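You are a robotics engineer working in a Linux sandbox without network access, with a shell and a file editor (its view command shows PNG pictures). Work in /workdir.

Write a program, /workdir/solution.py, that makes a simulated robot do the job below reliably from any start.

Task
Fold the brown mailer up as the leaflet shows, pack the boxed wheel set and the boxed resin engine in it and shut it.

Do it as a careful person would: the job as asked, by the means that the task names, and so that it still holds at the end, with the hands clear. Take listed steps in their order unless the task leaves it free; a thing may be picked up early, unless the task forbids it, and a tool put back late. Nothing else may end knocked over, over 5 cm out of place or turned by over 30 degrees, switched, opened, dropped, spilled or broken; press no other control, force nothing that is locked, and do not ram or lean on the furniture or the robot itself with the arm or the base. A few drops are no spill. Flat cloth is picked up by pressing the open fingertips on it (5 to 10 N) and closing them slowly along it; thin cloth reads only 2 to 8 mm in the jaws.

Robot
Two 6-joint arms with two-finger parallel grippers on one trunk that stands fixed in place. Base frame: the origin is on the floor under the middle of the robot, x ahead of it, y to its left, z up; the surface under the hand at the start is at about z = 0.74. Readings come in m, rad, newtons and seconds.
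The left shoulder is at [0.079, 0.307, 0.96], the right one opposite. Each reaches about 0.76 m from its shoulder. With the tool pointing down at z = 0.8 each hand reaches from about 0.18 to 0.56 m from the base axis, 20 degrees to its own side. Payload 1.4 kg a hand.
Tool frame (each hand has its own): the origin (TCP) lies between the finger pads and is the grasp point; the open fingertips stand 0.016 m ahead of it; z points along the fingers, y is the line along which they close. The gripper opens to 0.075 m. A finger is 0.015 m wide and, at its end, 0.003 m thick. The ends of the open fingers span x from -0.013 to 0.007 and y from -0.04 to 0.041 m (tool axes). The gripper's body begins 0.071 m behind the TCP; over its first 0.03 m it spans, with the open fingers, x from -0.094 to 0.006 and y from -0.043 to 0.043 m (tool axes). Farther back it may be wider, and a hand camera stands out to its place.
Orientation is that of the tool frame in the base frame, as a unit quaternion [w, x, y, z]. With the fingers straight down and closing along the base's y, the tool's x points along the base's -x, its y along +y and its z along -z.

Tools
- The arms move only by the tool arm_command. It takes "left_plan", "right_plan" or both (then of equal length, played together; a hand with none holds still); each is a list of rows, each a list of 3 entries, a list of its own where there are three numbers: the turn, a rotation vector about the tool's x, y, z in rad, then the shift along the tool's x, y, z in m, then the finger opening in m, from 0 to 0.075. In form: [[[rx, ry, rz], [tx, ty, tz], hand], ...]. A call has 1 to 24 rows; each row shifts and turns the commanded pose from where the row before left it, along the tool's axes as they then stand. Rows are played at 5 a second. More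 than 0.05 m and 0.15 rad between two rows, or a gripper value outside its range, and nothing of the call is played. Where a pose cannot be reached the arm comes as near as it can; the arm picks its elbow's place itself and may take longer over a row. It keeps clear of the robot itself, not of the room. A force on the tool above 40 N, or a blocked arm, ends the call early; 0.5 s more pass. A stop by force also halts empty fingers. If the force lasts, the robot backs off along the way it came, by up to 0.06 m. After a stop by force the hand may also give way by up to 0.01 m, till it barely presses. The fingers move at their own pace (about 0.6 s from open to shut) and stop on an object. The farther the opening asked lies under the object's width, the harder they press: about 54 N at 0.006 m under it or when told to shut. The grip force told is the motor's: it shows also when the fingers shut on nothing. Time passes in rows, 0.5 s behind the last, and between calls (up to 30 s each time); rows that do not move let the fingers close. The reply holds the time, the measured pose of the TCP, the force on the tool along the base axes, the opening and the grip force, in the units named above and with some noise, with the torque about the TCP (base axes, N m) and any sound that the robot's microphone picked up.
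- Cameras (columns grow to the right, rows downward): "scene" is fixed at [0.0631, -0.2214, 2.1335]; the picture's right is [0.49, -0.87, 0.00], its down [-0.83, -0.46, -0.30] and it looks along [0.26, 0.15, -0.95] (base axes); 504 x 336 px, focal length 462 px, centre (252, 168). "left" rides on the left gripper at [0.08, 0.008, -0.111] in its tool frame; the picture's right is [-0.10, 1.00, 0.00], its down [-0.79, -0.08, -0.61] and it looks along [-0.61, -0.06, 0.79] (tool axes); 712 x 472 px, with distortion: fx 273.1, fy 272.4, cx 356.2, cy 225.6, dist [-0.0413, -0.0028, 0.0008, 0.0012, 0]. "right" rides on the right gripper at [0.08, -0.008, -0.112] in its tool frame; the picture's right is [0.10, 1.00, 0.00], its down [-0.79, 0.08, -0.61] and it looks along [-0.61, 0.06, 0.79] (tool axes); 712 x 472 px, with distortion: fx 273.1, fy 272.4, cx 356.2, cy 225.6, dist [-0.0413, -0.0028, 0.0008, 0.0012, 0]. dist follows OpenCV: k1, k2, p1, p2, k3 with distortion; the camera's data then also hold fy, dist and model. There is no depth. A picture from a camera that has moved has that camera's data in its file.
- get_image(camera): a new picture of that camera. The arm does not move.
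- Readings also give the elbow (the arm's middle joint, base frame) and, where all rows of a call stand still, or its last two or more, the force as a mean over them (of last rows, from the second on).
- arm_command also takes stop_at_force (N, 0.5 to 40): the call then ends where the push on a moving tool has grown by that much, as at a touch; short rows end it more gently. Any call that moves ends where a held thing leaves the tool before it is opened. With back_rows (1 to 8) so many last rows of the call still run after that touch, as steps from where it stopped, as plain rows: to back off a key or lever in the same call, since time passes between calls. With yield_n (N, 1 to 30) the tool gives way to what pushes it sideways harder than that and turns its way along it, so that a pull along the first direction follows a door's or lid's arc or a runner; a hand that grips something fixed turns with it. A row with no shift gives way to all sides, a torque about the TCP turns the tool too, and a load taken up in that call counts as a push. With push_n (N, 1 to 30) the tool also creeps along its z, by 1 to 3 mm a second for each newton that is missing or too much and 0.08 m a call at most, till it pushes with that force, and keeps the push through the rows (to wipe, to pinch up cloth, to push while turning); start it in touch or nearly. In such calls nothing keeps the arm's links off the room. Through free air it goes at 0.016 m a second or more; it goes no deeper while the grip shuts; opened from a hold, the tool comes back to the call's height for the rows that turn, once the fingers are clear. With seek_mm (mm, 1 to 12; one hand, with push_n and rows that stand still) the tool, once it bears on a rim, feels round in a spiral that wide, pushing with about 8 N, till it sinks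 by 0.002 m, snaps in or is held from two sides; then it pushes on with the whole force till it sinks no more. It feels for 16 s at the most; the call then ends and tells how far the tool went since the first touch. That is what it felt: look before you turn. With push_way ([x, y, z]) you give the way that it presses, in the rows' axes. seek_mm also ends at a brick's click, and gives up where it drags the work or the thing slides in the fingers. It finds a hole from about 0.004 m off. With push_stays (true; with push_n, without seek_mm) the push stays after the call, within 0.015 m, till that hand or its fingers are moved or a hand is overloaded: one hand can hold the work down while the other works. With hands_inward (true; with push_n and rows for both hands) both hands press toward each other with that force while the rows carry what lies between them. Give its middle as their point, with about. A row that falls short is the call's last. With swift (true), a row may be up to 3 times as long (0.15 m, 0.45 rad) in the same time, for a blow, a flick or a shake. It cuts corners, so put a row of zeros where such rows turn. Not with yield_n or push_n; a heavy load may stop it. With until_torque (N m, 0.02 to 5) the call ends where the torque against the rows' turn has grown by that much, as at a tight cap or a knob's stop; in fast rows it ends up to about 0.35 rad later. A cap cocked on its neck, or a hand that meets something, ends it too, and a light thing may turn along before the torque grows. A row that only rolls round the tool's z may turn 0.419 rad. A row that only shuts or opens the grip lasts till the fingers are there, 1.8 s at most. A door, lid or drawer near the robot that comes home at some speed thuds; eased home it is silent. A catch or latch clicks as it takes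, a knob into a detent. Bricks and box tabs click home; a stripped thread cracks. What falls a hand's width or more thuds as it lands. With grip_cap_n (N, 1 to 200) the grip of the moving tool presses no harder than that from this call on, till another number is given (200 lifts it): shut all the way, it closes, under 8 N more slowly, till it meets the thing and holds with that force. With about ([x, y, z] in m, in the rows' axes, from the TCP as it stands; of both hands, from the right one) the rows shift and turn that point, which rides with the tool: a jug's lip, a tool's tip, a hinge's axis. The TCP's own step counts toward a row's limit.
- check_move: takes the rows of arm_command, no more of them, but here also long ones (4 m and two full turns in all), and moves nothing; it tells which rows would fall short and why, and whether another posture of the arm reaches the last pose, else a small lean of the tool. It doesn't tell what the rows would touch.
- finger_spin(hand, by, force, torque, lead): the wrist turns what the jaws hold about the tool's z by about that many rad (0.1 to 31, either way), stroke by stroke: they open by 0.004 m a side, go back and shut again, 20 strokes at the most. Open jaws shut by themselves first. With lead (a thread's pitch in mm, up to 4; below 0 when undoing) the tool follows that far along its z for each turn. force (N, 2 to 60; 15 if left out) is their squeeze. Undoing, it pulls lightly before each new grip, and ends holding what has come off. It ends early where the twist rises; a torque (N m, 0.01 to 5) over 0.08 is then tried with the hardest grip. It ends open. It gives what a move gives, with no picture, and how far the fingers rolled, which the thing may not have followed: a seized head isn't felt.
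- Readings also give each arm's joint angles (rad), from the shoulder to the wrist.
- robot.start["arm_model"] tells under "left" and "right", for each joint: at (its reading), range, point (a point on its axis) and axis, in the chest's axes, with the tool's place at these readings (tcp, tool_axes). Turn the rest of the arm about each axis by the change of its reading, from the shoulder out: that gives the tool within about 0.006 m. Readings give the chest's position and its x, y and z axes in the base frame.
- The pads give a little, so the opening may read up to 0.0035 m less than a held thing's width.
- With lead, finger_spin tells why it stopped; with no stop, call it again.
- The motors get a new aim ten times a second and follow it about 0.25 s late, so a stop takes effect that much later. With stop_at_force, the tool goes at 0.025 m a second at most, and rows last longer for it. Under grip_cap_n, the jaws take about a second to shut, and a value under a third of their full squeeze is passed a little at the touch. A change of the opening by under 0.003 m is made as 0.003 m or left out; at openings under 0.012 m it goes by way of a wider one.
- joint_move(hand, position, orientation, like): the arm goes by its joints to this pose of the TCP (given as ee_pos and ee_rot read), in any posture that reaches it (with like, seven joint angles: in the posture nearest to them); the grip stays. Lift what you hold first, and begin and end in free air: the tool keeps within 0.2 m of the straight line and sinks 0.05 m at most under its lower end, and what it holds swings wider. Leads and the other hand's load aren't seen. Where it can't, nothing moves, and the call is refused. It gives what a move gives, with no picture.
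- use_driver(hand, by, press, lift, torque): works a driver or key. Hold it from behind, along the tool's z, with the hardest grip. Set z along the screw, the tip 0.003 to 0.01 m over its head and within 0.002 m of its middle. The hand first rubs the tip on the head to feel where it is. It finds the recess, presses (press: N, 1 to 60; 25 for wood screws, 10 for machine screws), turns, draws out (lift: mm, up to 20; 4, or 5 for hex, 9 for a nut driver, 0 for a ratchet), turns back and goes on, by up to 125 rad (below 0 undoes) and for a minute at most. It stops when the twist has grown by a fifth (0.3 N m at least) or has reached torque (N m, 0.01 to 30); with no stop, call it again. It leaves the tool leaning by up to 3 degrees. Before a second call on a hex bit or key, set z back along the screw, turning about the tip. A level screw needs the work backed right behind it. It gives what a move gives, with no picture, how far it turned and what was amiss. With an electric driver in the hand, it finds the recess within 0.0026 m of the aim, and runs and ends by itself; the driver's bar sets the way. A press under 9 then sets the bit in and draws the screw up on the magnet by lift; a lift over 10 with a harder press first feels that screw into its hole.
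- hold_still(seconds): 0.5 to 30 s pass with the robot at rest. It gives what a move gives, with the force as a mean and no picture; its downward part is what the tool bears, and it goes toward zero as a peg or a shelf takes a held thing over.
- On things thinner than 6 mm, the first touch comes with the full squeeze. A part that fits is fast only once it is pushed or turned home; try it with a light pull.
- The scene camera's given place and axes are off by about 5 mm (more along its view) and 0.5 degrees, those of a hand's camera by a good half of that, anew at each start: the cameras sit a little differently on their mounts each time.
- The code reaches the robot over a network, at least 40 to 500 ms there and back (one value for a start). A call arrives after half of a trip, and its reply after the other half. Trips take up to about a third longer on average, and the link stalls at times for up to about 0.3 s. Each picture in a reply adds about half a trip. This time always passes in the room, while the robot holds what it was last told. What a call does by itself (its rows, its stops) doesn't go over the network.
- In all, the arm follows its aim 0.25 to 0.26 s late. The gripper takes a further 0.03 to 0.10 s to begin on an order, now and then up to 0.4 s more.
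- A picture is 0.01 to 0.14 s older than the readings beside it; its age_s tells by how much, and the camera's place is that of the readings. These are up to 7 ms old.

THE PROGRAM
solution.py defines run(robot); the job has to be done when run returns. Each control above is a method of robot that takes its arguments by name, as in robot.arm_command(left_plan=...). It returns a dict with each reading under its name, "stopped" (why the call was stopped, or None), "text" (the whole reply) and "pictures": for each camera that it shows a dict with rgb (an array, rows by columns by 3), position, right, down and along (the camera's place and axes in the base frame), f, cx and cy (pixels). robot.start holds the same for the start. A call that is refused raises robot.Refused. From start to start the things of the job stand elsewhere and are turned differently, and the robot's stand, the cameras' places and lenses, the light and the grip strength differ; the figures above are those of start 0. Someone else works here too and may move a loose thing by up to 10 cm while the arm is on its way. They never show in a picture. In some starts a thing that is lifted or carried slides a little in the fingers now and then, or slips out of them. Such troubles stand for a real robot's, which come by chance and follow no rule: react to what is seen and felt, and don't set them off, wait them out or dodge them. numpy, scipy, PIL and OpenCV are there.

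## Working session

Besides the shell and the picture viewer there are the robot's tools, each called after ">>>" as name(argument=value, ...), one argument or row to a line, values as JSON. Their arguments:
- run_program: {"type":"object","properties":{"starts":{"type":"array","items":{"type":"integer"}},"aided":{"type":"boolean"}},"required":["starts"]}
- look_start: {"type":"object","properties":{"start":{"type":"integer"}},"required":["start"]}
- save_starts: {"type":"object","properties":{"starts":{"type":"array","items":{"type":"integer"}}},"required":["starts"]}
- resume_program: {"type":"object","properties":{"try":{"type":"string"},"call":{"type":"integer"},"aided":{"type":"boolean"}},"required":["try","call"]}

Start 0 reads:
time: 0.0
left_ee_pos: [0.2936, 0.4136, 0.9502]
left_ee_rot: [0.0, -0.002, 1.0, 0.006]
left_contact_force: [-0.9, -0.4, -0.1]
left_ft_torque: [0.01, 0.0, -0.03]
left_grip_width: 0.075
left_grasp_force: 0.1
left_joint angles: [-0.382, 0.108, 0.0, 1.831, 1.197, 1.583, -0.379]
left_elbow: [0.1049, 0.3177, 1.2222]
right_ee_pos: [0.3545, -0.2574, 0.9781]
right_ee_rot: [-0.001, -0.001, 1.0, -0.003]
right_contact_force: [0.0, -0.4, -0.1]
right_ft_torque: [0.02, -0.01, 0.02]
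right_grip_width: 0.075
right_grasp_force: 0.1
right_joint angles: [0.127, 0.265, 0.0, 1.531, 1.347, 1.576, 0.127]
right_elbow: [0.1491, -0.2891, 1.215]
chest position: [0.0001, 0.0, 0.96]
chest axes: [[1.0, 0.0, 0.0], [0.0, 1.0, 0.0], [0.0, 0.0, 1.0]]
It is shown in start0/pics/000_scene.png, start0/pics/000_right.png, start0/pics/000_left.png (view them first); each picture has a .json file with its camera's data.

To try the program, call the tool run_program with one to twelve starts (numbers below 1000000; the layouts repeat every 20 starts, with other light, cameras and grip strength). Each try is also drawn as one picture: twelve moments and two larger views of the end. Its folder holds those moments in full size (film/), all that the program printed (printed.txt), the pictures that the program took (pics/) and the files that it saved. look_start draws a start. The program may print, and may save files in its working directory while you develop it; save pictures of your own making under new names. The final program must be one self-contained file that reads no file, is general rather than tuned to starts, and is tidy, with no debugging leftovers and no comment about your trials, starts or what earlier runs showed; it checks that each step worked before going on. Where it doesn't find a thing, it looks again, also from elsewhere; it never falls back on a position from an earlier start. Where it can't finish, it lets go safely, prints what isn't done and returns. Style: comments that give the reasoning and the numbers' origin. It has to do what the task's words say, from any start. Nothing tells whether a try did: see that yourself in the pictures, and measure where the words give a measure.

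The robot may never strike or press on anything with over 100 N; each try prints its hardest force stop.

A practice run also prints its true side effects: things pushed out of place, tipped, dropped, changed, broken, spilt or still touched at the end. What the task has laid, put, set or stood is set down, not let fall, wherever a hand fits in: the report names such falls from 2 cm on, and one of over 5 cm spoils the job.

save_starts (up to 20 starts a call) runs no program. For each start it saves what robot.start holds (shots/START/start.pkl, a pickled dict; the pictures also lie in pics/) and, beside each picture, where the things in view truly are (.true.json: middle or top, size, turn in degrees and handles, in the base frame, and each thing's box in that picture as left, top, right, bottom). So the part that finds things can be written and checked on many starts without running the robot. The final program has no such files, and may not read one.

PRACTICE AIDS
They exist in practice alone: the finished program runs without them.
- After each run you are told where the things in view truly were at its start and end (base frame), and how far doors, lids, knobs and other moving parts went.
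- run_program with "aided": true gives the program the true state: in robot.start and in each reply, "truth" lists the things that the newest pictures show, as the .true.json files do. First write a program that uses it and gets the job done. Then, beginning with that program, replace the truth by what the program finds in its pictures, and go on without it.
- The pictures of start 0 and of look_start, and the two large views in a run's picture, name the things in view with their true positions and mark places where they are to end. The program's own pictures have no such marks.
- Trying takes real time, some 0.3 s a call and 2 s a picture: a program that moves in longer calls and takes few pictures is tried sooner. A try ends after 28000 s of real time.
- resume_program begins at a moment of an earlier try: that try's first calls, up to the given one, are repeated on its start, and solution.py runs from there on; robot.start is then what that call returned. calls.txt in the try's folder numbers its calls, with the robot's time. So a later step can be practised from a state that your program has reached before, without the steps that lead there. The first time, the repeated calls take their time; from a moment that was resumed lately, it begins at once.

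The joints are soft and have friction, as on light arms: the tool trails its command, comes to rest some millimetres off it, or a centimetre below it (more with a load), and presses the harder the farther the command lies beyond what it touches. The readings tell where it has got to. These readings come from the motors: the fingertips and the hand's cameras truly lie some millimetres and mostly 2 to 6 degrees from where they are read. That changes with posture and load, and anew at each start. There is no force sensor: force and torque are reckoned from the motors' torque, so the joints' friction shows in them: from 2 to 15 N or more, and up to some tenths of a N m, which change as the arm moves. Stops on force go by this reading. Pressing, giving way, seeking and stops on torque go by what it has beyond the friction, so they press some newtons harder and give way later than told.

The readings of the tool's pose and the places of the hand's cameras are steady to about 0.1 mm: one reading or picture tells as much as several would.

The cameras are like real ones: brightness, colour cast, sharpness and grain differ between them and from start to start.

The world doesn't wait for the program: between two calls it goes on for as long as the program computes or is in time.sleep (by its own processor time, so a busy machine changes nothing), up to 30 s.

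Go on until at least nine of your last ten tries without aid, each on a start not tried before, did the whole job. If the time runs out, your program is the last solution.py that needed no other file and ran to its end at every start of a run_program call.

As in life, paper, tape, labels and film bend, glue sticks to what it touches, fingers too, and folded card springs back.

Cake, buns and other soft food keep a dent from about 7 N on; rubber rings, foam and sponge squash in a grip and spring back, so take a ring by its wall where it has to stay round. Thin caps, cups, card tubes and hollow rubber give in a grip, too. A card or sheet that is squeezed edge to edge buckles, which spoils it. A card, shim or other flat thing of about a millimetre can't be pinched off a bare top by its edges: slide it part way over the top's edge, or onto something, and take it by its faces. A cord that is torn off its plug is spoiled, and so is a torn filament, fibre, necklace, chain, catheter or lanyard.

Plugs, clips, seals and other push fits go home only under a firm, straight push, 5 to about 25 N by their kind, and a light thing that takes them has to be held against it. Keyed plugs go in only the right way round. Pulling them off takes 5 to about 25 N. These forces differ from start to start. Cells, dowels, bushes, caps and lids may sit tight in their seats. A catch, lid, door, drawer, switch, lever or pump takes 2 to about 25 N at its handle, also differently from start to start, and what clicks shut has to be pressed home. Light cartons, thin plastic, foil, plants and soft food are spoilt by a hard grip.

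```bash
cd /workdir; ls -laR . | head -50; cat start0/pics/*.json; nproc; free -g
```

```text
.:
total 16
drwxr-xr-x  4 agent agent 4096 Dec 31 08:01 .
drwxr-xr-x 22 root  root  4096 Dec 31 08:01 ..
drwxr-xr-x  2 agent agent 4096 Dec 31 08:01 pics
drwxr-xr-x  3 agent agent 4096 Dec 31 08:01 start0

./pics:
total 8
drwxr-xr-x 2 agent agent 4096 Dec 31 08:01 .
drwxr-xr-x 4 agent agent 4096 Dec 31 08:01 ..

./start0:
total 12
drwxr-xr-x 3 agent agent 4096 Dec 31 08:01 .
drwxr-xr-x 4 agent agent 4096 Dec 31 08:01 ..
drwxr-xr-x 2 agent agent 4096 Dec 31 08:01 pics

./start0/pics:
total 1156
drwxr-xr-x 2 agent agent   4096 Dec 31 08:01 .
drwxr-xr-x 3 agent agent   4096 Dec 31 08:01 ..
-rw-r--r-- 1 agent agent    277 Jan  1  1970 000_left.json
-rw-r--r-- 1 agent agent 420600 Jan  1  1970 000_left.png
-rw-r--r-- 1 agent agent    276 Jan  1  1970 000_right.json
-rw-r--r-- 1 agent agent 422139 Jan  1  1970 000_right.png
-rw-r--r-- 1 agent agent    198 Jan  1  1970 000_scene.json
-rw-r--r-- 1 agent agent 314614 Jan  1  1970 000_scene.png
{"position": [0.2143, 0.4195, 1.0614], "right": [0.0964, 0.9953, 0.0127], "down": [0.7862, -0.0839, 0.6123], "along": [0.6105, -0.049, -0.7905], "f": 273.1, "cx": 356.2, "cy": 225.6, "fy": 272.4, "dist": [-0.0413, -0.0028, 0.0008, 0.0012, 0], "model": "radial", "age_s": 0.044}{"position": [0.2734, -0.2641, 1.09], "right": [-0.0969, 0.9953, -0.0052], "down": [0.787, 0.0798, 0.6117], "along": [0.6093, 0.0552, -0.7911], "f": 273.1, "cx": 356.2, "cy": 225.6, "fy": 272.4, "dist": [-0.0413, -0.0028, 0.0008, 0.0012, 0], "model": "radial", "age_s": 0.046}{"position": [0.0631, -0.2214, 2.1335], "right": [0.487, -0.8734, 0.0], "down": [-0.8325, -0.4642, -0.3023], "along": [0.2641, 0.1473, -0.9532], "f": 461.6, "cx": 252.0, "cy": 168.0, "age_s": 0.027}2
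               total        used        free      shared  buff/cache   available
Mem:               3           0           3           0           0           3
Swap:              0           0           0
```

View /workdir/start0/pics/000_scene.png

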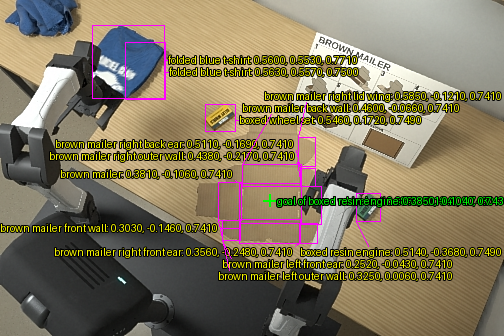

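View /workdir/start0/pics/000_right.png

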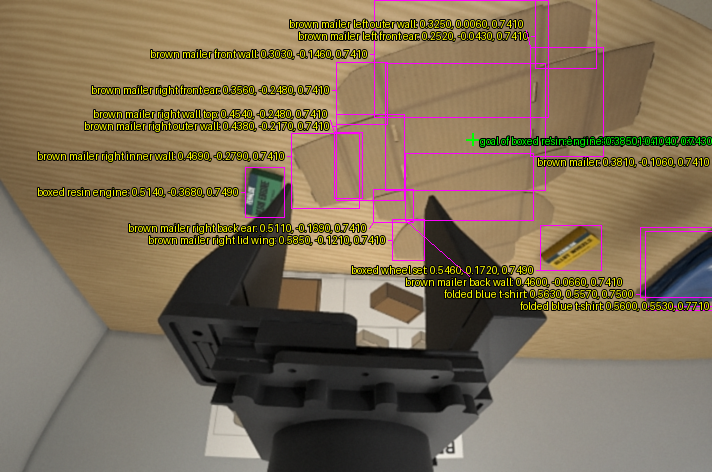

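View /workdir/start0/pics/000_left.png

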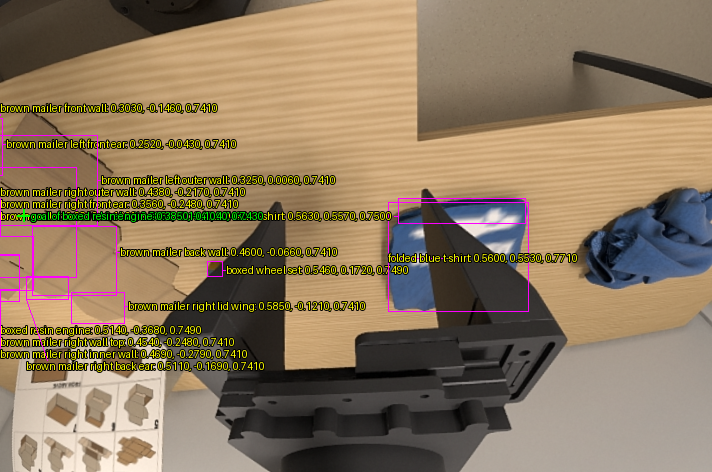

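>>> save_starts(
  starts=[0,1,2,3,4,5,6,7,8,9,10,11,12,13,14,15,16,17,18,19],
)

```text
shots/0: start.pkl, pics/000_scene.true.json, pics/000_right.true.json, pics/000_left.true.json
shots/1: start.pkl, pics/000_scene.true.json, pics/000_right.true.json, pics/000_left.true.json
shots/2: start.pkl, pics/000_scene.true.json, pics/000_right.true.json, pics/000_left.true.json
shots/3: start.pkl, pics/000_scene.true.json, pics/000_right.true.json, pics/000_left.true.json
shots/4: start.pkl, pics/000_scene.true.json, pics/000_right.true.json, pics/000_left.true.json
shots/5: start.pkl, pics/000_scene.true.json, pics/000_right.true.json, pics/000_left.true.json
shots/6: start.pkl, pics/000_scene.true.json, pics/000_right.true.json, pics/000_left.true.json
shots/7: start.pkl, pics/000_scene.true.json, pics/000_right.true.json, pics/000_left.true.json
shots/8: start.pkl, pics/000_scene.true.json, pics/000_right.true.json, pics/000_left.true.json
shots/9: start.pkl, pics/000_scene.true.json, pics/000_right.true.json, pics/000_left.true.json
shots/10: start.pkl, pics/000_scene.true.json, pics/000_right.true.json, pics/000_left.true.json
shots/11: start.pkl, pics/000_scene.true.json, pics/000_right.true.json, pics/000_left.true.json
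shots/12: start.pkl, pics/000_scene.true.json, pics/000_right.true.json, pics/000_left.true.json
shots/13: start.pkl, pics/000_scene.true.json, pics/000_right.true.json, pics/000_left.true.json
shots/14: start.pkl, pics/000_scene.true.json, pics/000_right.true.json, pics/000_left.true.json
shots/15: start.pkl, pics/000_scene.true.json, pics/000_right.true.json, pics/000_left.true.json
shots/16: start.pkl, pics/000_scene.true.json, pics/000_right.true.json, pics/000_left.true.json
shots/17: start.pkl, pics/000_scene.true.json, pics/000_right.true.json, pics/000_left.true.json
shots/18: start.pkl, pics/000_scene.true.json, pics/000_right.true.json, pics/000_left.true.json
shots/19: start.pkl, pics/000_scene.true.json, pics/000_right.true.json, pics/000_left.true.json
```

```bash
cd /workdir; ls -R shots/0; cat shots/0/pics/000_scene.true.json; python3 -c "
import pickle
d=pickle.load(open('shots/0/start.pkl','rb'))
for k,v in d.items():
    if k=='pictures':
        for c,p in v.items(): print(c,{a:(b if a!='rgb' else b.shape) for a,b in p.items()})
    else: print(k,v)
"
```

```text
shots/0:
pics
start.pkl

shots/0/pics:
000_left.json
000_left.png
000_left.true.json
000_right.json
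000_right.png
000_right.true.json
000_scene.json
000_scene.png
000_scene.true.json
{"time_s": 0.0, "things": [{"name": "brown mailer", "centre": [0.381, -0.106, 0.741], "size": [0.186, 0.113, 0.003], "yaw": -63.0, "tilt": 0, "foot_top_z": [0.74, 0.743], "box": [239, 183, 301, 223]}, {"name": "boxed wheel set", "centre": [0.546, 0.172, 0.749], "size": [0.085, 0.048, 0.019], "yaw": 159.0, "tilt": 0, "foot_top_z": [0.74, 0.759], "box": [205, 104, 235, 131]}, {"name": "brown mailer inside", "top": [0.385, -0.104, 0.743], "size": [0.142, 0.086], "yaw": -63.0}, {"name": "boxed resin engine", "centre": [0.514, -0.368, 0.749], "size": [0.075, 0.045, 0.018], "yaw": 169.0, "tilt": 0, "foot_top_z": [0.74, 0.758], "box": [356, 193, 380, 221]}, {"name": "brown mailer right front ear", "centre": [0.356, -0.248, 0.741], "handles": [[0.368, -0.263, 0.741]], "moves": "turns", "axis": [-0.89, -0.45, 0.0], "pivot": [0.343, -0.226, 0.741], "now": -0.0, "shut_open": [90.0, 0.0], "box": [299, 223, 317, 243]}, {"name": "brown mailer right outer wall", "centre": [0.438, -0.217, 0.741], "moves": "turns", "axis": [-0.89, -0.45, 0.0], "pivot": [0.424, -0.189, 0.741], "now": -0.0, "shut_open": [90.0, 0.0], "box": [301, 186, 321, 224]}, {"name": "brown mailer right wall top", "centre": [0.454, -0.248, 0.741], "moves": "turns", "axis": [-0.89, -0.45, 0.0], "pivot": [0.452, -0.245, 0.741], "now": 0.0, "shut_open": [90.0, 0.0]}, {"name": "brown mailer right inner wall", "centre": [0.469, -0.279, 0.741], "handles": [[0.48, -0.3, 0.741]], "moves": "turns", "axis": [-0.89, -0.45, 0.0], "pivot": [0.455, -0.251, 0.741], "now": 0.0, "shut_open": [90.0, 0.0]}, {"name": "brown mailer front wall", "centre": [0.303, -0.146, 0.741], "moves": "turns", "axis": [-0.45, 0.89, 0.0], "pivot": [0.331, -0.131, 0.741], "now":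 0.0, "shut_open": [90.0, 0.0], "box": [239, 219, 300, 243]}, {"name": "brown mailer right back ear", "centre": [0.511, -0.169, 0.741], "handles": [[0.516, -0.188, 0.741]], "moves": "turns", "axis": [-0.89, -0.45, 0.0], "pivot": [0.501, -0.146, 0.741], "now": 0.0, "shut_open": [90.0, 0.0], "box": [300, 168, 315, 186]}, {"name": "brown mailer back wall", "centre": [0.46, -0.066, 0.741], "moves": "turns", "axis": [0.45, -0.89, 0.0], "pivot": [0.432, -0.08, 0.741], "now": -0.0, "shut_open": [90.0, 0.0], "box": [242, 164, 301, 186]}, {"name": "brown mailer left front ear", "centre": [0.252, -0.043, 0.741], "handles": [[0.247, -0.023, 0.741]], "moves": "turns", "axis": [0.89, 0.45, 0.0], "pivot": [0.262, -0.066, 0.741], "now": -0.0, "shut_open": [90.0, 0.0], "box": [222, 220, 240, 240]}, {"name": "folded blue t-shirt", "centre": [0.56, 0.553, 0.771], "size": [0.215, 0.244, 0.021], "yaw": -89.0, "tilt": 0, "foot_top_z": [0.759, 0.783], "box": [92, 25, 164, 98]}, {"name": "brown mailer left outer wall", "centre": [0.325, 0.006, 0.741], "moves": "turns", "axis": [0.89, 0.45, 0.0], "pivot": [0.339, -0.023, 0.741], "now": -0.0, "shut_open": [90.0, 0.0], "box": [218, 182, 241, 220]}, {"name": "brown mailer right lid wing", "centre": [0.585, -0.121, 0.741], "handles": [[0.605, -0.136, 0.741]], "moves": "turns", "axis": [-0.89, -0.45, 0.0], "pivot": [0.573, -0.101, 0.741], "now": 0.0, "shut_open": [90.0, 0.0], "box": [298, 137, 315, 166]}, {"name": "folded blue t-shirt", "centre": [0.563, 0.557, 0.75], "size": [0.215, 0.244, 0.021], "yaw": -91.0, "tilt": 0, "foot_top_z": [0.738, 0.762], "box": [125, 42, 165, 99]}]}stopped None
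text time: 0.0
left_ee_pos: [0.2936, 0.4136, 0.9502]
left_ee_rot: [0.0, -0.002, 1.0, 0.006]
left_contact_force: [-0.9, -0.4, -0.1]
left_ft_torque: [0.01, 0.0, -0.03]
left_grip_width: 0.075
left_grasp_force: 0.1
left_joint angles: [-0.382, 0.108, 0.0, 1.831, 1.197, 1.583, -0.379]
left_elbow: [0.1049, 0.3177, 1.2222]
right_ee_pos: [0.3545, -0.2574, 0.9781]
right_ee_rot: [-0.001, -0.001, 1.0, -0.003]
right_contact_force: [0.0, -0.4, -0.1]
right_ft_torque: [0.02, -0.01, 0.02]
right_grip_width: 0.075
right_grasp_force: 0.1
right_joint angles: [0.127, 0.265, 0.0, 1.531, 1.347, 1.576, 0.127]
right_elbow: [0.1491, -0.2891, 1.215]
chest position: [0.0001, 0.0, 0.96]
chest axes: [[1.0, 0.0, 0.0], [0.0, 1.0, 0.0], [0.0, 0.0, 1.0]]
time 0.0
left_ee_pos [0.2936, 0.4136, 0.9502]
left_ee_rot [0.0, -0.002, 1.0, 0.006]
left_contact_force [-0.9, -0.4, -0.1]
left_ft_torque [0.01, 0.0, -0.03]
left_grip_width 0.075
left_grasp_force 0.1
left_joint angles [-0.382, 0.108, 0.0, 1.831, 1.197, 1.583, -0.379]
left_elbow [0.1049, 0.3177, 1.2222]
right_ee_pos [0.3545, -0.2574, 0.9781]
right_ee_rot [-0.001, -0.001, 1.0, -0.003]
right_contact_force [0.0, -0.4, -0.1]
right_ft_torque [0.02, -0.01, 0.02]
right_grip_width 0.075
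right_grasp_force 0.1
right_joint angles [0.127, 0.265, 0.0, 1.531, 1.347, 1.576, 0.127]
right_elbow [0.1491, -0.2891, 1.215]
chest position [0.0001, 0.0, 0.96]
chest axes [[1.0, 0.0, 0.0], [0.0, 1.0, 0.0], [0.0, 0.0, 1.0]]
scene {'position': array([ 0.0631, -0.2214,  2.1335]), 'right': array([ 0.487 , -0.8734,  0.    ]), 'down': array([-0.8325, -0.4642, -0.3023]), 'along': array([ 0.2641,  0.1473, -0.9532]), 'f': 461.6, 'cx': 252.0, 'cy': 168.0, 'age_s': 0.027, 'rgb': (336, 504, 3)}
right {'position': array([ 0.2734, -0.2641,  1.09  ]), 'right': array([-0.0969,  0.9953, -0.0052]), 'down': array([0.787 , 0.0798, 0.6117]), 'along': array([ 0.6093,  0.0552, -0.7911]), 'f': 273.1, 'cx': 356.2, 'cy': 225.6, 'fy': 272.4, 'dist': array([-0.0413, -0.0028,  0.0008,  0.0012,  0.    ]), 'model': 'radial', 'age_s': 0.046, 'rgb': (472, 712, 3)}
left {'position': array([0.2143, 0.4195, 1.0614]), 'right': array([0.0964, 0.9953, 0.0127]), 'down': array([ 0.7862, -0.0839,  0.6123]), 'along': array([ 0.6105, -0.049 , -0.7905]), 'f': 273.1, 'cx': 356.2, 'cy': 225.6, 'fy': 272.4, 'dist': array([-0.0413, -0.0028,  0.0008,  0.0012,  0.    ]), 'model': 'radial', 'age_s': 0.044, 'rgb': (472, 712, 3)}
arm_model {'left': {'at': [-0.3817, 0.10821, 0.0, 1.83015, 1.19764, 1.58266, -0.37839], 'range': [[-2.58309, 3.01942], [-1.53589, 2.05949], [0.0, 0.0], [0.03491, 3.05433], [-1.53589, 1.53589], [0.03491, 3.10669], [-2.05949, 2.05949]], 'point': [[0.06, 0.3, -0.0409], [0.0786, 0.3074, 0.0], [0.0786, 0.3074, 0.0], [0.105, 0.3181, 0.2625], [0.3372, 0.4112, 0.2304], [0.3743, 0.4261, 0.1566], [0.3376, 0.4119, 0.1211]], 'axis': [[0.0, 0.0, -1.0], [-0.3725, 0.928, 0.0], [0.0, 0.0, 0.0], [-0.3725, 0.928, 0.0], [-0.3725, 0.928, 0.0], [0.928, 0.3725, 0.0054], [-0.0006, -0.013, 0.9999]], 'slides': [False, False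, False, False, False, False, False], 'tcp': [0.2937, 0.4134, -0.0099], 'tool_axes': [[-1.0, -0.0032, -0.0007], [-0.0032, 0.9999, 0.013], [0.0006, 0.013, -0.9999]]}, 'right': {'at': [0.12793, 0.26546, 0.0, 1.53118, 1.34652, 1.57568, 0.12689], 'range': [[-2.58309, 3.01942], [-1.53589, 2.05949], [0.0, 0.0], [0.03491, 3.05433], [-1.53589, 1.53589], [0.03491, 3.10669], [-2.05949, 2.05949]], 'point': [[0.06, -0.3, -0.0409], [0.0798, -0.2974, 0.0], [0.0798, -0.2974, 0.0], [0.1485, -0.2886, 0.2547], [0.3987, -0.2564, 0.2584], [0.4378, -0.2514, 0.1843], [0.3985, -0.2566, 0.1491]], 'axis': [[0.0, 0.0, 1.0], [-0.1276, 0.9918, 0.0], [0.0, 0.0, 0.0], [-0.1276, 0.9918, 0.0], [-0.1276, 0.9918, 0.0], [-0.9918, -0.1276, 0.0016], [-0.001, -0.0051, -1.0]], 'slides': [False, False, False, False, False, False, False], 'tcp': [0.3544, -0.2573, 0.0181], 'tool_axes': [[-1.0, -0.0011, 0.001], [-0.0011, 1.0, -0.0051], [-0.001, -0.0051, -1.0]]}}
```

```bash
cd /workdir; mkdir -p v; python3 -c "
from PIL import Image
for k in range(0,20,6):
    W=Image.new('RGB',(504*3,336*2))
    for i in range(6):
        if k+i<20: W.paste(Image.open(f'shots/{k+i}/pics/000_scene.png'),((i%3)*504,(i//3)*336))
    W.save(f'v/sc{k}.png')
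"
python3 - <<'E'
import json
for s in range(20):
    T={}
    for c in ['scene','left','right']:
        for t in json.load(open(f'/workdir/shots/{s}/pics/000_{c}.true.json'))['things']:
            T[t['name']]=t
    print(s)
    for n,t in T.items():
        if 'moves' not in t or not n.startswith('brown'): print('   ',n,t.get('centre',t.get('top')),t.get('size'),t.get('yaw'))
E
```

```text
0
    brown mailer [0.381, -0.106, 0.741] [0.186, 0.113, 0.003] -63.0
    boxed wheel set [0.546, 0.172, 0.749] [0.085, 0.048, 0.019] 159.0
    brown mailer inside [0.385, -0.104, 0.743] [0.142, 0.086] -63.0
    boxed resin engine [0.514, -0.368, 0.749] [0.075, 0.045, 0.018] 169.0
    folded blue t-shirt [0.563, 0.557, 0.75] [0.215, 0.244, 0.021] -91.0
1
    brown mailer [0.407, -0.007, 0.741] [0.186, 0.113, 0.003] -82.0
    boxed wheel set [0.63, 0.296, 0.749] [0.085, 0.048, 0.019] 58.0
    brown mailer inside [0.411, -0.006, 0.743] [0.142, 0.086] -82.0
    boxed resin engine [0.651, -0.251, 0.749] [0.075, 0.045, 0.018] -89.0
    folded blue t-shirt [0.663, 0.707, 0.75] [0.215, 0.244, 0.021] -91.0
2
    brown mailer [0.264, -0.011, 0.741] [0.186, 0.113, 0.003] -114.0
    boxed wheel set [0.441, 0.213, 0.749] [0.085, 0.048, 0.019] 124.0
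    brown mailer inside [0.267, -0.012, 0.743] [0.142, 0.086] -114.0
    boxed resin engine [0.524, -0.29, 0.749] [0.075, 0.045, 0.018] 24.0
3
    brown mailer [0.384, -0.044, 0.741] [0.186, 0.113, 0.003] -118.0
    boxed wheel set [0.58, 0.222, 0.749] [0.085, 0.048, 0.019] -167.0
    brown mailer inside [0.387, -0.046, 0.743] [0.142, 0.086] -118.0
    boxed resin engine [0.573, -0.329, 0.749] [0.075, 0.045, 0.018] 27.0
4
    brown mailer [0.276, -0.104, 0.741] [0.186, 0.113, 0.003] -72.0
    boxed wheel set [0.413, 0.161, 0.749] [0.085, 0.048, 0.019] -80.0
    brown mailer inside [0.28, -0.103, 0.743] [0.142, 0.086] -72.0
    boxed resin engine [0.447, -0.366, 0.749] [0.075, 0.045, 0.018] -110.0
5
    brown mailer [0.344, -0.164, 0.741] [0.186, 0.113, 0.003] -91.0
    boxed wheel set [0.575, 0.11, 0.749] [0.085, 0.048, 0.019] 26.0
    brown mailer inside [0.348, -0.164, 0.743] [0.142, 0.086] -91.0
    boxed resin engine [0.493, -0.431, 0.749] [0.075, 0.045, 0.018] 103.0
    folded blue t-shirt [0.563, 0.557, 0.75] [0.215, 0.244, 0.021] -91.0
6
    brown mailer [0.309, 0.083, 0.741] [0.186, 0.113, 0.003] -71.0
    boxed wheel set [0.522, 0.329, 0.749] [0.085, 0.048, 0.019] -111.0
    brown mailer inside [0.312, 0.084, 0.743] [0.142, 0.086] -71.0
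    boxed resin engine [0.491, -0.198, 0.749] [0.075, 0.045, 0.018] -38.0
7
    brown mailer [0.302, 0.084, 0.741] [0.186, 0.113, 0.003] -103.0
    boxed wheel set [0.571, 0.209, 0.749] [0.085, 0.048, 0.019] -21.0
    brown mailer inside [0.306, 0.083, 0.743] [0.142, 0.086] -103.0
    boxed resin engine [0.51, -0.314, 0.749] [0.075, 0.045, 0.018] -120.0
8
    brown mailer [0.254, -0.043, 0.741] [0.186, 0.113, 0.003] -76.0
    boxed wheel set [0.387, 0.225, 0.749] [0.085, 0.048, 0.019] 115.0
    brown mailer inside [0.258, -0.042, 0.743] [0.142, 0.086] -76.0
    boxed resin engine [0.441, -0.203, 0.749] [0.075, 0.045, 0.018] -78.0
    folded blue t-shirt [0.463, 0.707, 0.75] [0.215, 0.244, 0.021] -91.0
9
    brown mailer [0.282, 0.094, 0.741] [0.186, 0.113, 0.003] -76.0
    boxed wheel set [0.381, 0.3, 0.749] [0.085, 0.048, 0.019] 38.0
    brown mailer inside [0.286, 0.095, 0.743] [0.142, 0.086] -76.0
    boxed resin engine [0.423, -0.276, 0.749] [0.075, 0.045, 0.018] 128.0
10
    brown mailer [0.276, -0.022, 0.741] [0.186, 0.113, 0.003] -89.0
    boxed wheel set [0.388, 0.24, 0.749] [0.085, 0.048, 0.019] -169.0
    brown mailer inside [0.28, -0.021, 0.743] [0.142, 0.086] -89.0
    boxed resin engine [0.477, -0.295, 0.749] [0.075, 0.045, 0.018] -16.0
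11
    brown mailer [0.315, 0.056, 0.741] [0.186, 0.113, 0.003] -100.0
    boxed wheel set [0.482, 0.266, 0.749] [0.085, 0.048, 0.019] -141.0
    brown mailer inside [0.319, 0.055, 0.743] [0.142, 0.086] -100.0
    boxed resin engine [0.568, -0.283, 0.749] [0.075, 0.045, 0.018] 60.0
12
    brown mailer [0.316, 0.052, 0.741] [0.186, 0.113, 0.003] -81.0
    boxed wheel set [0.509, 0.297, 0.749] [0.085, 0.048, 0.019] 158.0
    brown mailer inside [0.32, 0.053, 0.743] [0.142, 0.086] -81.0
    boxed resin engine [0.502, -0.194, 0.749] [0.075, 0.045, 0.018] -144.0
13
    brown mailer [0.336, 0.039, 0.741] [0.186, 0.113, 0.003] -87.0
    boxed wheel set [0.502, 0.267, 0.749] [0.085, 0.048, 0.019] 129.0
    brown mailer inside [0.34, 0.039, 0.743] [0.142, 0.086] -87.0
    boxed resin engine [0.51, -0.259, 0.749] [0.075, 0.045, 0.018] -137.0
    folded blue t-shirt [0.563, 0.707, 0.75] [0.215, 0.244, 0.021] -91.0
14
    brown mailer [0.253, -0.026, 0.741] [0.186, 0.113, 0.003] -116.0
    boxed wheel set [0.446, 0.226, 0.749] [0.085, 0.048, 0.019] -135.0
    brown mailer inside [0.256, -0.028, 0.743] [0.142, 0.086] -116.0
    boxed resin engine [0.469, -0.28, 0.749] [0.075, 0.045, 0.018] -44.0
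15
    brown mailer [0.307, 0.154, 0.741] [0.186, 0.113, 0.003] -110.0
    boxed wheel set [0.502, 0.341, 0.749] [0.085, 0.048, 0.019] 119.0
    brown mailer inside [0.311, 0.152, 0.743] [0.142, 0.086] -110.0
    boxed resin engine [0.457, -0.259, 0.749] [0.075, 0.045, 0.018] 113.0
16
    brown mailer [0.39, -0.045, 0.741] [0.186, 0.113, 0.003] -90.0
    boxed wheel set [0.571, 0.189, 0.749] [0.085, 0.048, 0.019] -130.0
    brown mailer inside [0.394, -0.045, 0.743] [0.142, 0.086] -90.0
    boxed resin engine [0.573, -0.282, 0.749] [0.075, 0.045, 0.018] -49.0
    folded blue t-shirt [0.563, 0.657, 0.75] [0.215, 0.244, 0.021] -91.0
17
    brown mailer [0.312, 0.01, 0.741] [0.186, 0.113, 0.003] -78.0
    boxed wheel set [0.518, 0.26, 0.749] [0.085, 0.048, 0.019] 20.0
    brown mailer inside [0.316, 0.011, 0.743] [0.142, 0.086] -78.0
    boxed resin engine [0.52, -0.241, 0.749] [0.075, 0.045, 0.018] -103.0
    folded blue t-shirt [0.513, 0.657, 0.75] [0.215, 0.244, 0.021] -91.0
18
    brown mailer [0.283, 0.05, 0.741] [0.186, 0.113, 0.003] -65.0
    boxed wheel set [0.396, 0.325, 0.749] [0.085, 0.048, 0.019] -56.0
    brown mailer inside [0.287, 0.052, 0.743] [0.142, 0.086] -65.0
    boxed resin engine [0.437, -0.251, 0.749] [0.075, 0.045, 0.018] -59.0
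19
    brown mailer [0.299, -0.094, 0.741] [0.186, 0.113, 0.003] -103.0
    boxed wheel set [0.475, 0.149, 0.749] [0.085, 0.048, 0.019] 132.0
    brown mailer inside [0.303, -0.095, 0.743] [0.142, 0.086] -103.0
    boxed resin engine [0.44, -0.417, 0.749] [0.075, 0.045, 0.018] 96.0
    folded blue t-shirt [0.513, 0.557, 0.75] [0.215, 0.244, 0.021] -91.0
```

View /workdir/v/sc0.png

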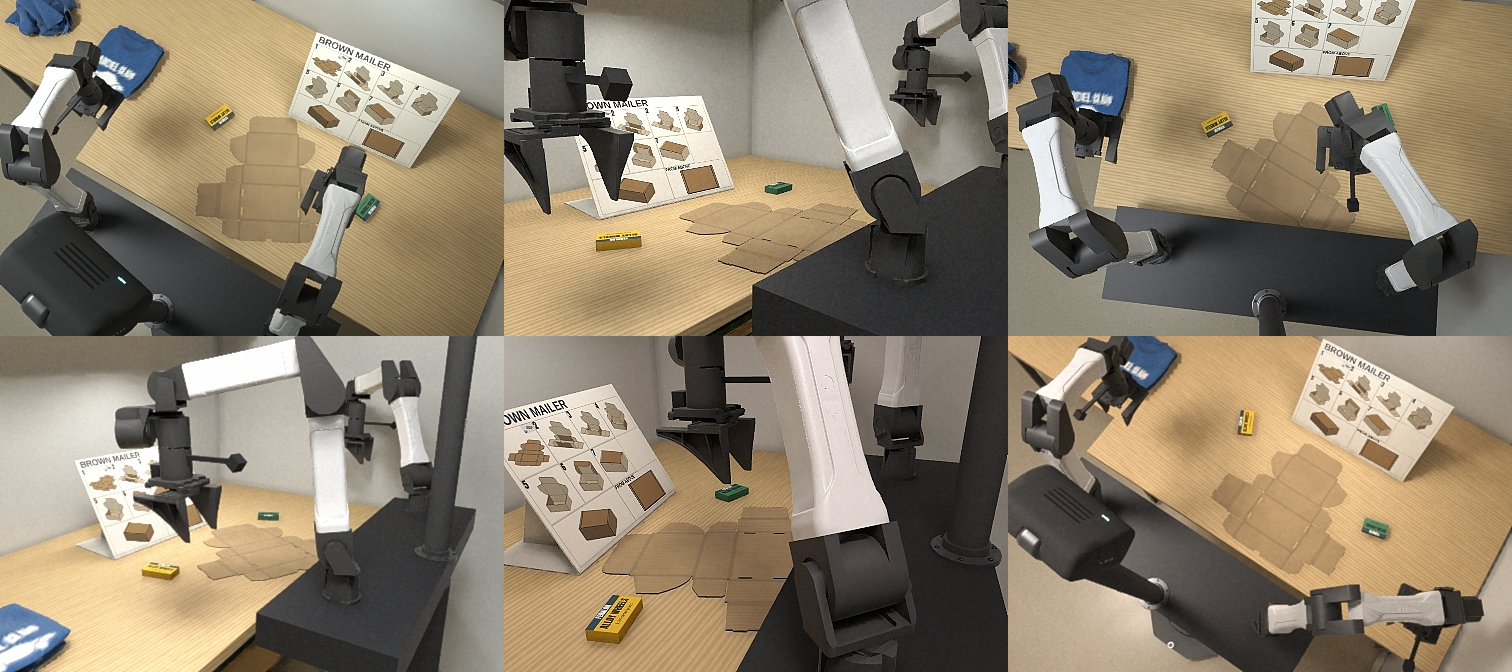

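View /workdir/v/sc6.png

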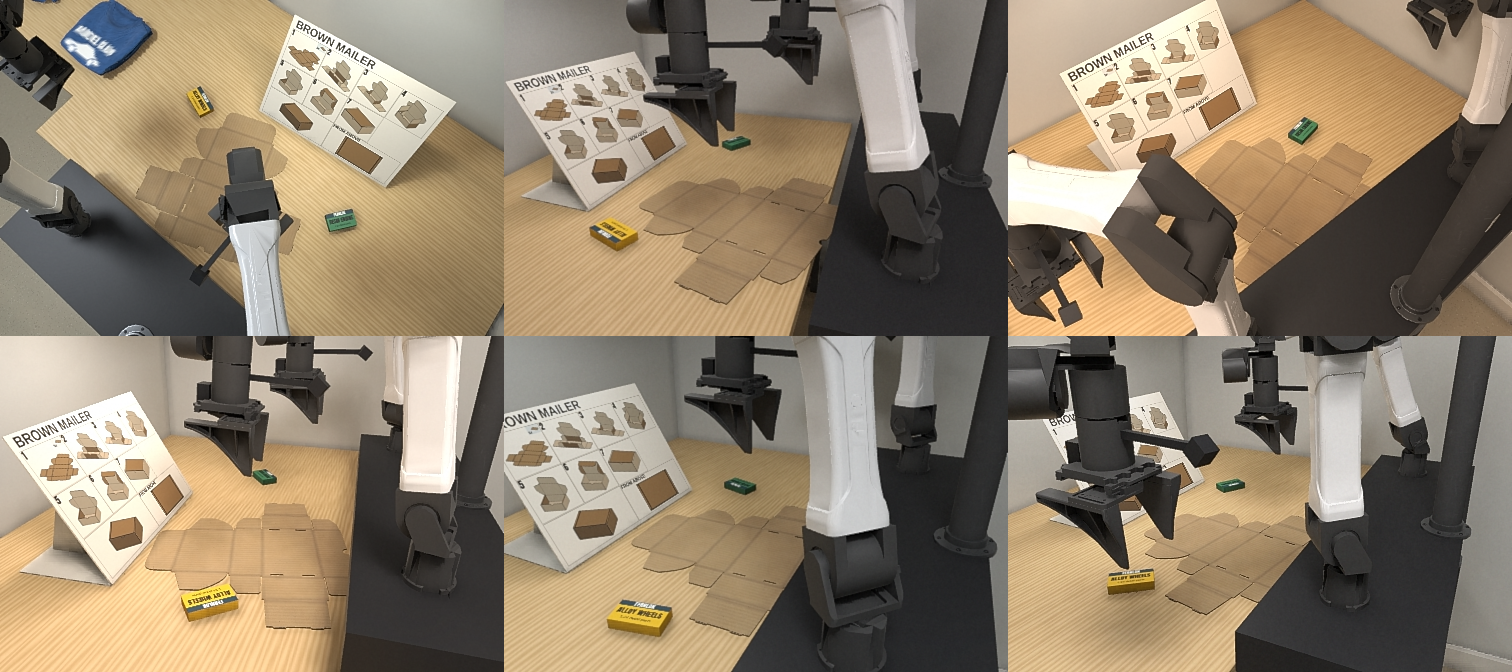

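View /workdir/v/sc12.png

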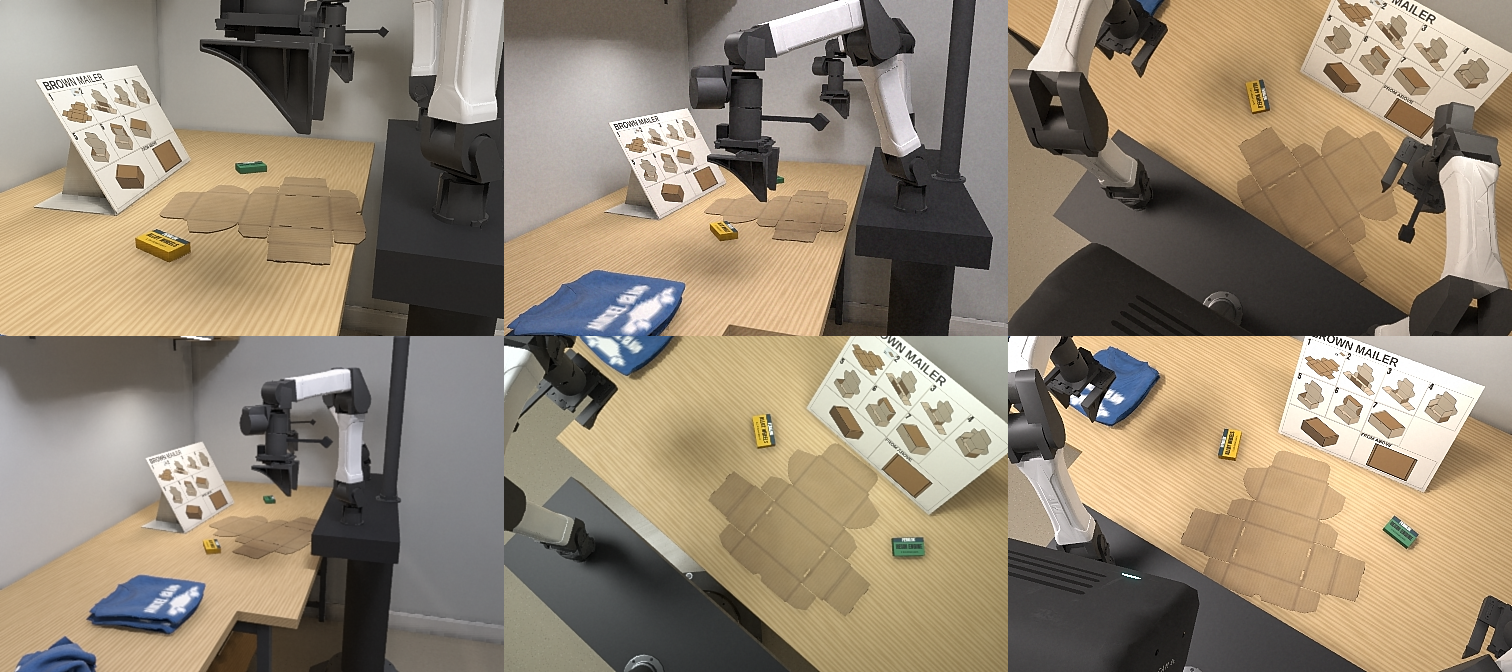

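```bash
cd /workdir; python3 - <<'E'
import json, numpy as np, pickle
P={}
for s in range(20):
    T={}
    for c in ['scene','left','right']:
        for t in json.load(open(f'/workdir/shots/{s}/pics/000_{c}.true.json'))['things']:
            T[t['name']]=t
    m=T['brown mailer']; c=np.array(m['centre']); a=np.radians(m['yaw']+90)
    R=np.array([[np.cos(a),np.sin(a),0],[-np.sin(a),np.cos(a),0],[0,0,1]])
    for n,t in T.items():
        if 'moves' in t:
            P.setdefault(n,[]).append(np.r_[R@(np.array(t['centre'])-c),R@(np.array(t['pivot'])-c),R@np.array(t['axis']),R@(np.array(t.get('handles',[c])[0])-c),t['now'],t['shut_open']])
    d=pickle.load(open(f'shots/{s}/start.pkl','rb'))
    print(s,d['left_ee_pos'],d['right_ee_pos'],d['chest position'],d['pictures']['scene']['position'],d['pictures']['scene']['f'],d['pictures']['left']['f'],d['pictures']['left']['rgb'].shape, d['arm_model']['left']['point'][0], d['arm_model']['right']['point'][0])
np.set_printoptions(precision=4,suppress=True,linewidth=200)
for n in sorted(P): print(n,len(P[n]),np.mean(P[n],0))
E
```

```text
0 [0.2936, 0.4136, 0.9502] [0.3545, -0.2574, 0.9781] [0.0001, 0.0, 0.96] [ 0.0631 -0.2214  2.1335] 461.6 273.1 (472, 712, 3) [0.06, 0.3, -0.0409] [0.06, -0.3, -0.0409]
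1 [0.3263, 0.5296, 0.9522] [0.329, -0.5214, 0.9529] [0.0001, -0.0, 0.9601] [-0.1302  0.7796  1.0851] 461.6 273.1 (472, 712, 3) [0.06, 0.3, -0.0409] [0.06, -0.3, -0.0409]
2 [0.2714, 0.4485, 0.9818] [0.3088, -0.1246, 0.9527] [0.0, -0.0, 0.96] [0.1803 0.0561 1.8373] 367.3 273.1 (472, 712, 3) [0.06, 0.3, -0.0409] [0.06, -0.3, -0.0409]
3 [0.276, 0.4389, 0.9914] [0.3037, -0.5537, 0.9534] [-0.0002, 0.0001, 0.9601] [-0.1981  1.044   1.2643] 461.6 273.1 (472, 712, 3) [0.06, 0.3, -0.0409] [0.06, -0.3, -0.0409]
4 [0.2737, 0.0025, 0.9535] [0.2057, -0.5168, 1.0166] [-0.0001, -0.0001, 0.96] [0.0367 0.6143 1.1583] 454.0 273.1 (472, 712, 3) [0.06, 0.3, -0.0409] [0.06, -0.3, -0.0409]
5 [0.3055, 0.3794, 0.9511] [0.2286, -0.6089, 0.9537] [0.0001, -0.0001, 0.9601] [ 0.0116 -0.3205  2.157 ] 461.6 273.1 (472, 712, 3) [0.06, 0.3, -0.0409] [0.06, -0.3, -0.0409]
6 [0.2278, 0.5023, 1.0082] [0.268, -0.0494, 1.006] [0.0001, 0.0, 0.96] [ 0.2058 -0.1291  1.7588] 376.8 273.1 (472, 712, 3) [0.06, 0.3, -0.0409] [0.06, -0.3, -0.0409]
7 [0.3427, 0.1988, 0.98] [0.2578, -0.092, 1.0154] [0.0001, 0.0001, 0.9602] [0.1174 0.7629 1.1876] 409.8 273.1 (472, 712, 3) [0.06, 0.3, -0.0409] [0.06, -0.3, -0.0409]
8 [0.2732, 0.4502, 0.9803] [0.3109, -0.5404, 0.9533] [0.0001, 0.0001, 0.96] [-0.1108  0.4077  1.6384] 461.6 273.1 (472, 712, 3) [0.06, 0.3, -0.0409] [0.06, -0.3, -0.0409]
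9 [0.329, 0.2164, 0.9777] [0.2623, -0.0776, 0.9943] [0.0001, 0.0001, 0.9601] [0.1786 0.8056 1.1894] 402.4 273.1 (472, 712, 3) [0.06, 0.3, -0.0409] [0.06, -0.3, -0.0409]
10 [0.2648, 0.0644, 1.0046] [0.25, -0.4758, 0.9999] [-0.0, 0.0, 0.9601] [0.0122 0.6505 1.1932] 433.2 273.1 (472, 712, 3) [0.06, 0.3, -0.0409] [0.06, -0.3, -0.0409]
11 [0.2501, 0.4785, 0.9881] [0.3196, -0.0979, 0.9527] [0.0001, 0.0001, 0.9598] [-0.0666  0.848   1.229 ] 461.6 273.1 (472, 712, 3) [0.06, 0.3, -0.0409] [0.06, -0.3, -0.0409]
12 [0.2356, 0.486, 1.0249] [0.2815, -0.4331, 0.9756] [0.0001, 0.0, 0.96] [0.1656 0.9295 1.0958] 461.6 273.1 (472, 712, 3) [0.06, 0.3, -0.0409] [0.06, -0.3, -0.0409]
13 [0.3118, 0.5394, 0.9525] [0.2734, -0.4519, 0.9765] [0.0001, -0.0, 0.96] [0.1088 1.2989 1.1694] 461.6 273.1 (472, 712, 3) [0.06, 0.3, -0.0409] [0.06, -0.3, -0.0409]
14 [0.2741, 0.4452, 0.9888] [0.3467, -0.1884, 0.9524] [-0.0, 0.0, 0.96] [ 0.0698 -0.0185  1.8078] 422.0 273.1 (472, 712, 3) [0.06, 0.3, -0.0409] [0.06, -0.3, -0.0409]
15 [0.2089, 0.5107, 1.0122] [0.3787, -0.4417, 0.9497] [0.0001, 0.0001, 0.9599] [-0.0126  1.6539  1.3097] 461.6 273.1 (472, 712, 3) [0.06, 0.3, -0.0409] [0.06, -0.3, -0.0409]
16 [0.2758, 0.441, 1.0032] [0.2453, -0.4817, 0.992] [0.0001, -0.0001, 0.9599] [ 0.2498 -0.0728  1.8477] 438.0 273.1 (472, 712, 3) [0.06, 0.3, -0.0409] [0.06, -0.3, -0.0409]
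17 [0.3227, 0.5336, 0.9527] [0.2665, -0.4603, 0.9517] [0.0001, 0.0, 0.96] [ 0.0225 -0.1288  1.7914] 444.4 273.1 (472, 712, 3) [0.06, 0.3, -0.0409] [0.06, -0.3, -0.0409]
18 [0.2382, 0.4882, 1.0125] [0.3157, -0.1069, 0.9525] [0.0001, 0.0001, 0.9599] [0.0111 0.0022 1.4769] 216.9 273.1 (472, 712, 3) [0.06, 0.3, -0.0409] [0.06, -0.3, -0.0409]
19 [0.3008, 0.3973, 0.9503] [0.2501, -0.5926, 0.9533] [0.0001, 0.0, 0.9599] [ 0.1361 -0.0611  1.8443] 415.5 273.1 (472, 712, 3) [0.06, 0.3, -0.0409] [0.06, -0.3, -0.0409]
brown mailer back wall 10 [ 0.088  -0.0004  0.      0.0564 -0.0003  0.     -0.0048 -0.9996  0.      0.      0.      0.      0.     90.      0.    ]
brown mailer front wall 10 [-0.0877  0.      0.     -0.0565  0.0001  0.      0.0034  0.9999  0.      0.      0.      0.      0.     90.      0.    ]
brown mailer left back ear 13 [ 0.0868  0.1148  0.      0.089   0.0896  0.      1.0002 -0.0027  0.      0.083   0.1342  0.      0.     90.      0.    ]
brown mailer left front ear 12 [-0.0862  0.1152  0.     -0.0884  0.09    0.      0.9992 -0.0043  0.     -0.0824  0.1347  0.      0.     90.      0.    ]
brown mailer left inner wall 16 [ 0.0001  0.1941  0.      0.0002  0.163   0.      0.9998 -0.002   0.      0.      0.2173  0.      0.     90.      0.    ]
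brown mailer left lid wing 7 [ 0.1749  0.1048  0.      0.173   0.0817  0.      0.9988 -0.0044  0.      0.1865  0.1274  0.      0.     90.      0.    ]
brown mailer left outer wall 13 [ 0.0003  0.125   0.      0.0003  0.0933  0.      0.9997 -0.0033  0.      0.      0.      0.      0.     90.      0.    ]
brown mailer left wall top 14 [ 0.0003  0.1599  0.      0.0004  0.1563  0.      0.9996 -0.0025  0.      0.      0.      0.      0.     90.      0.    ]
brown mailer lid 7 [ 0.1744 -0.0008  0.      0.1194 -0.0003  0.     -0.0046 -1.      0.      0.      0.      0.      0.     90.      0.    ]
brown mailer right back ear 11 [ 0.0864 -0.1152  0.      0.0883 -0.0902  0.     -0.9997  0.0028  0.      0.0823 -0.1347  0.      0.     90.      0.    ]
brown mailer right front ear 15 [-0.0868 -0.1148  0.     -0.0888 -0.0898  0.     -1.0003  0.002   0.     -0.0829 -0.1342  0.      0.     90.      0.    ]
brown mailer right inner wall 17 [-0.0003 -0.1942  0.     -0.0003 -0.1632  0.     -1.      0.0018  0.     -0.0004 -0.2176  0.      0.     90.      0.    ]
brown mailer right lid wing 7 [ 0.1746 -0.1059  0.      0.1724 -0.0825  0.     -1.0006  0.0024  0.      0.1859 -0.1286  0.      0.     90.      0.    ]
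brown mailer right outer wall 19 [-0.0001 -0.1251  0.     -0.0001 -0.0933  0.     -0.9998  0.0025  0.      0.      0.      0.      0.     90.      0.    ]
brown mailer right wall top 17 [-0.0002 -0.1599  0.     -0.0003 -0.1563  0.     -1.      0.0018  0.      0.      0.      0.      0.     90.      0.    ]
brown mailer tuck flap 4 [ 0.2567 -0.0011  0.      0.2292 -0.0007  0.     -0.0023 -1.0001  0.      0.2772 -0.0008  0.      0.     90.      0.    ]
```

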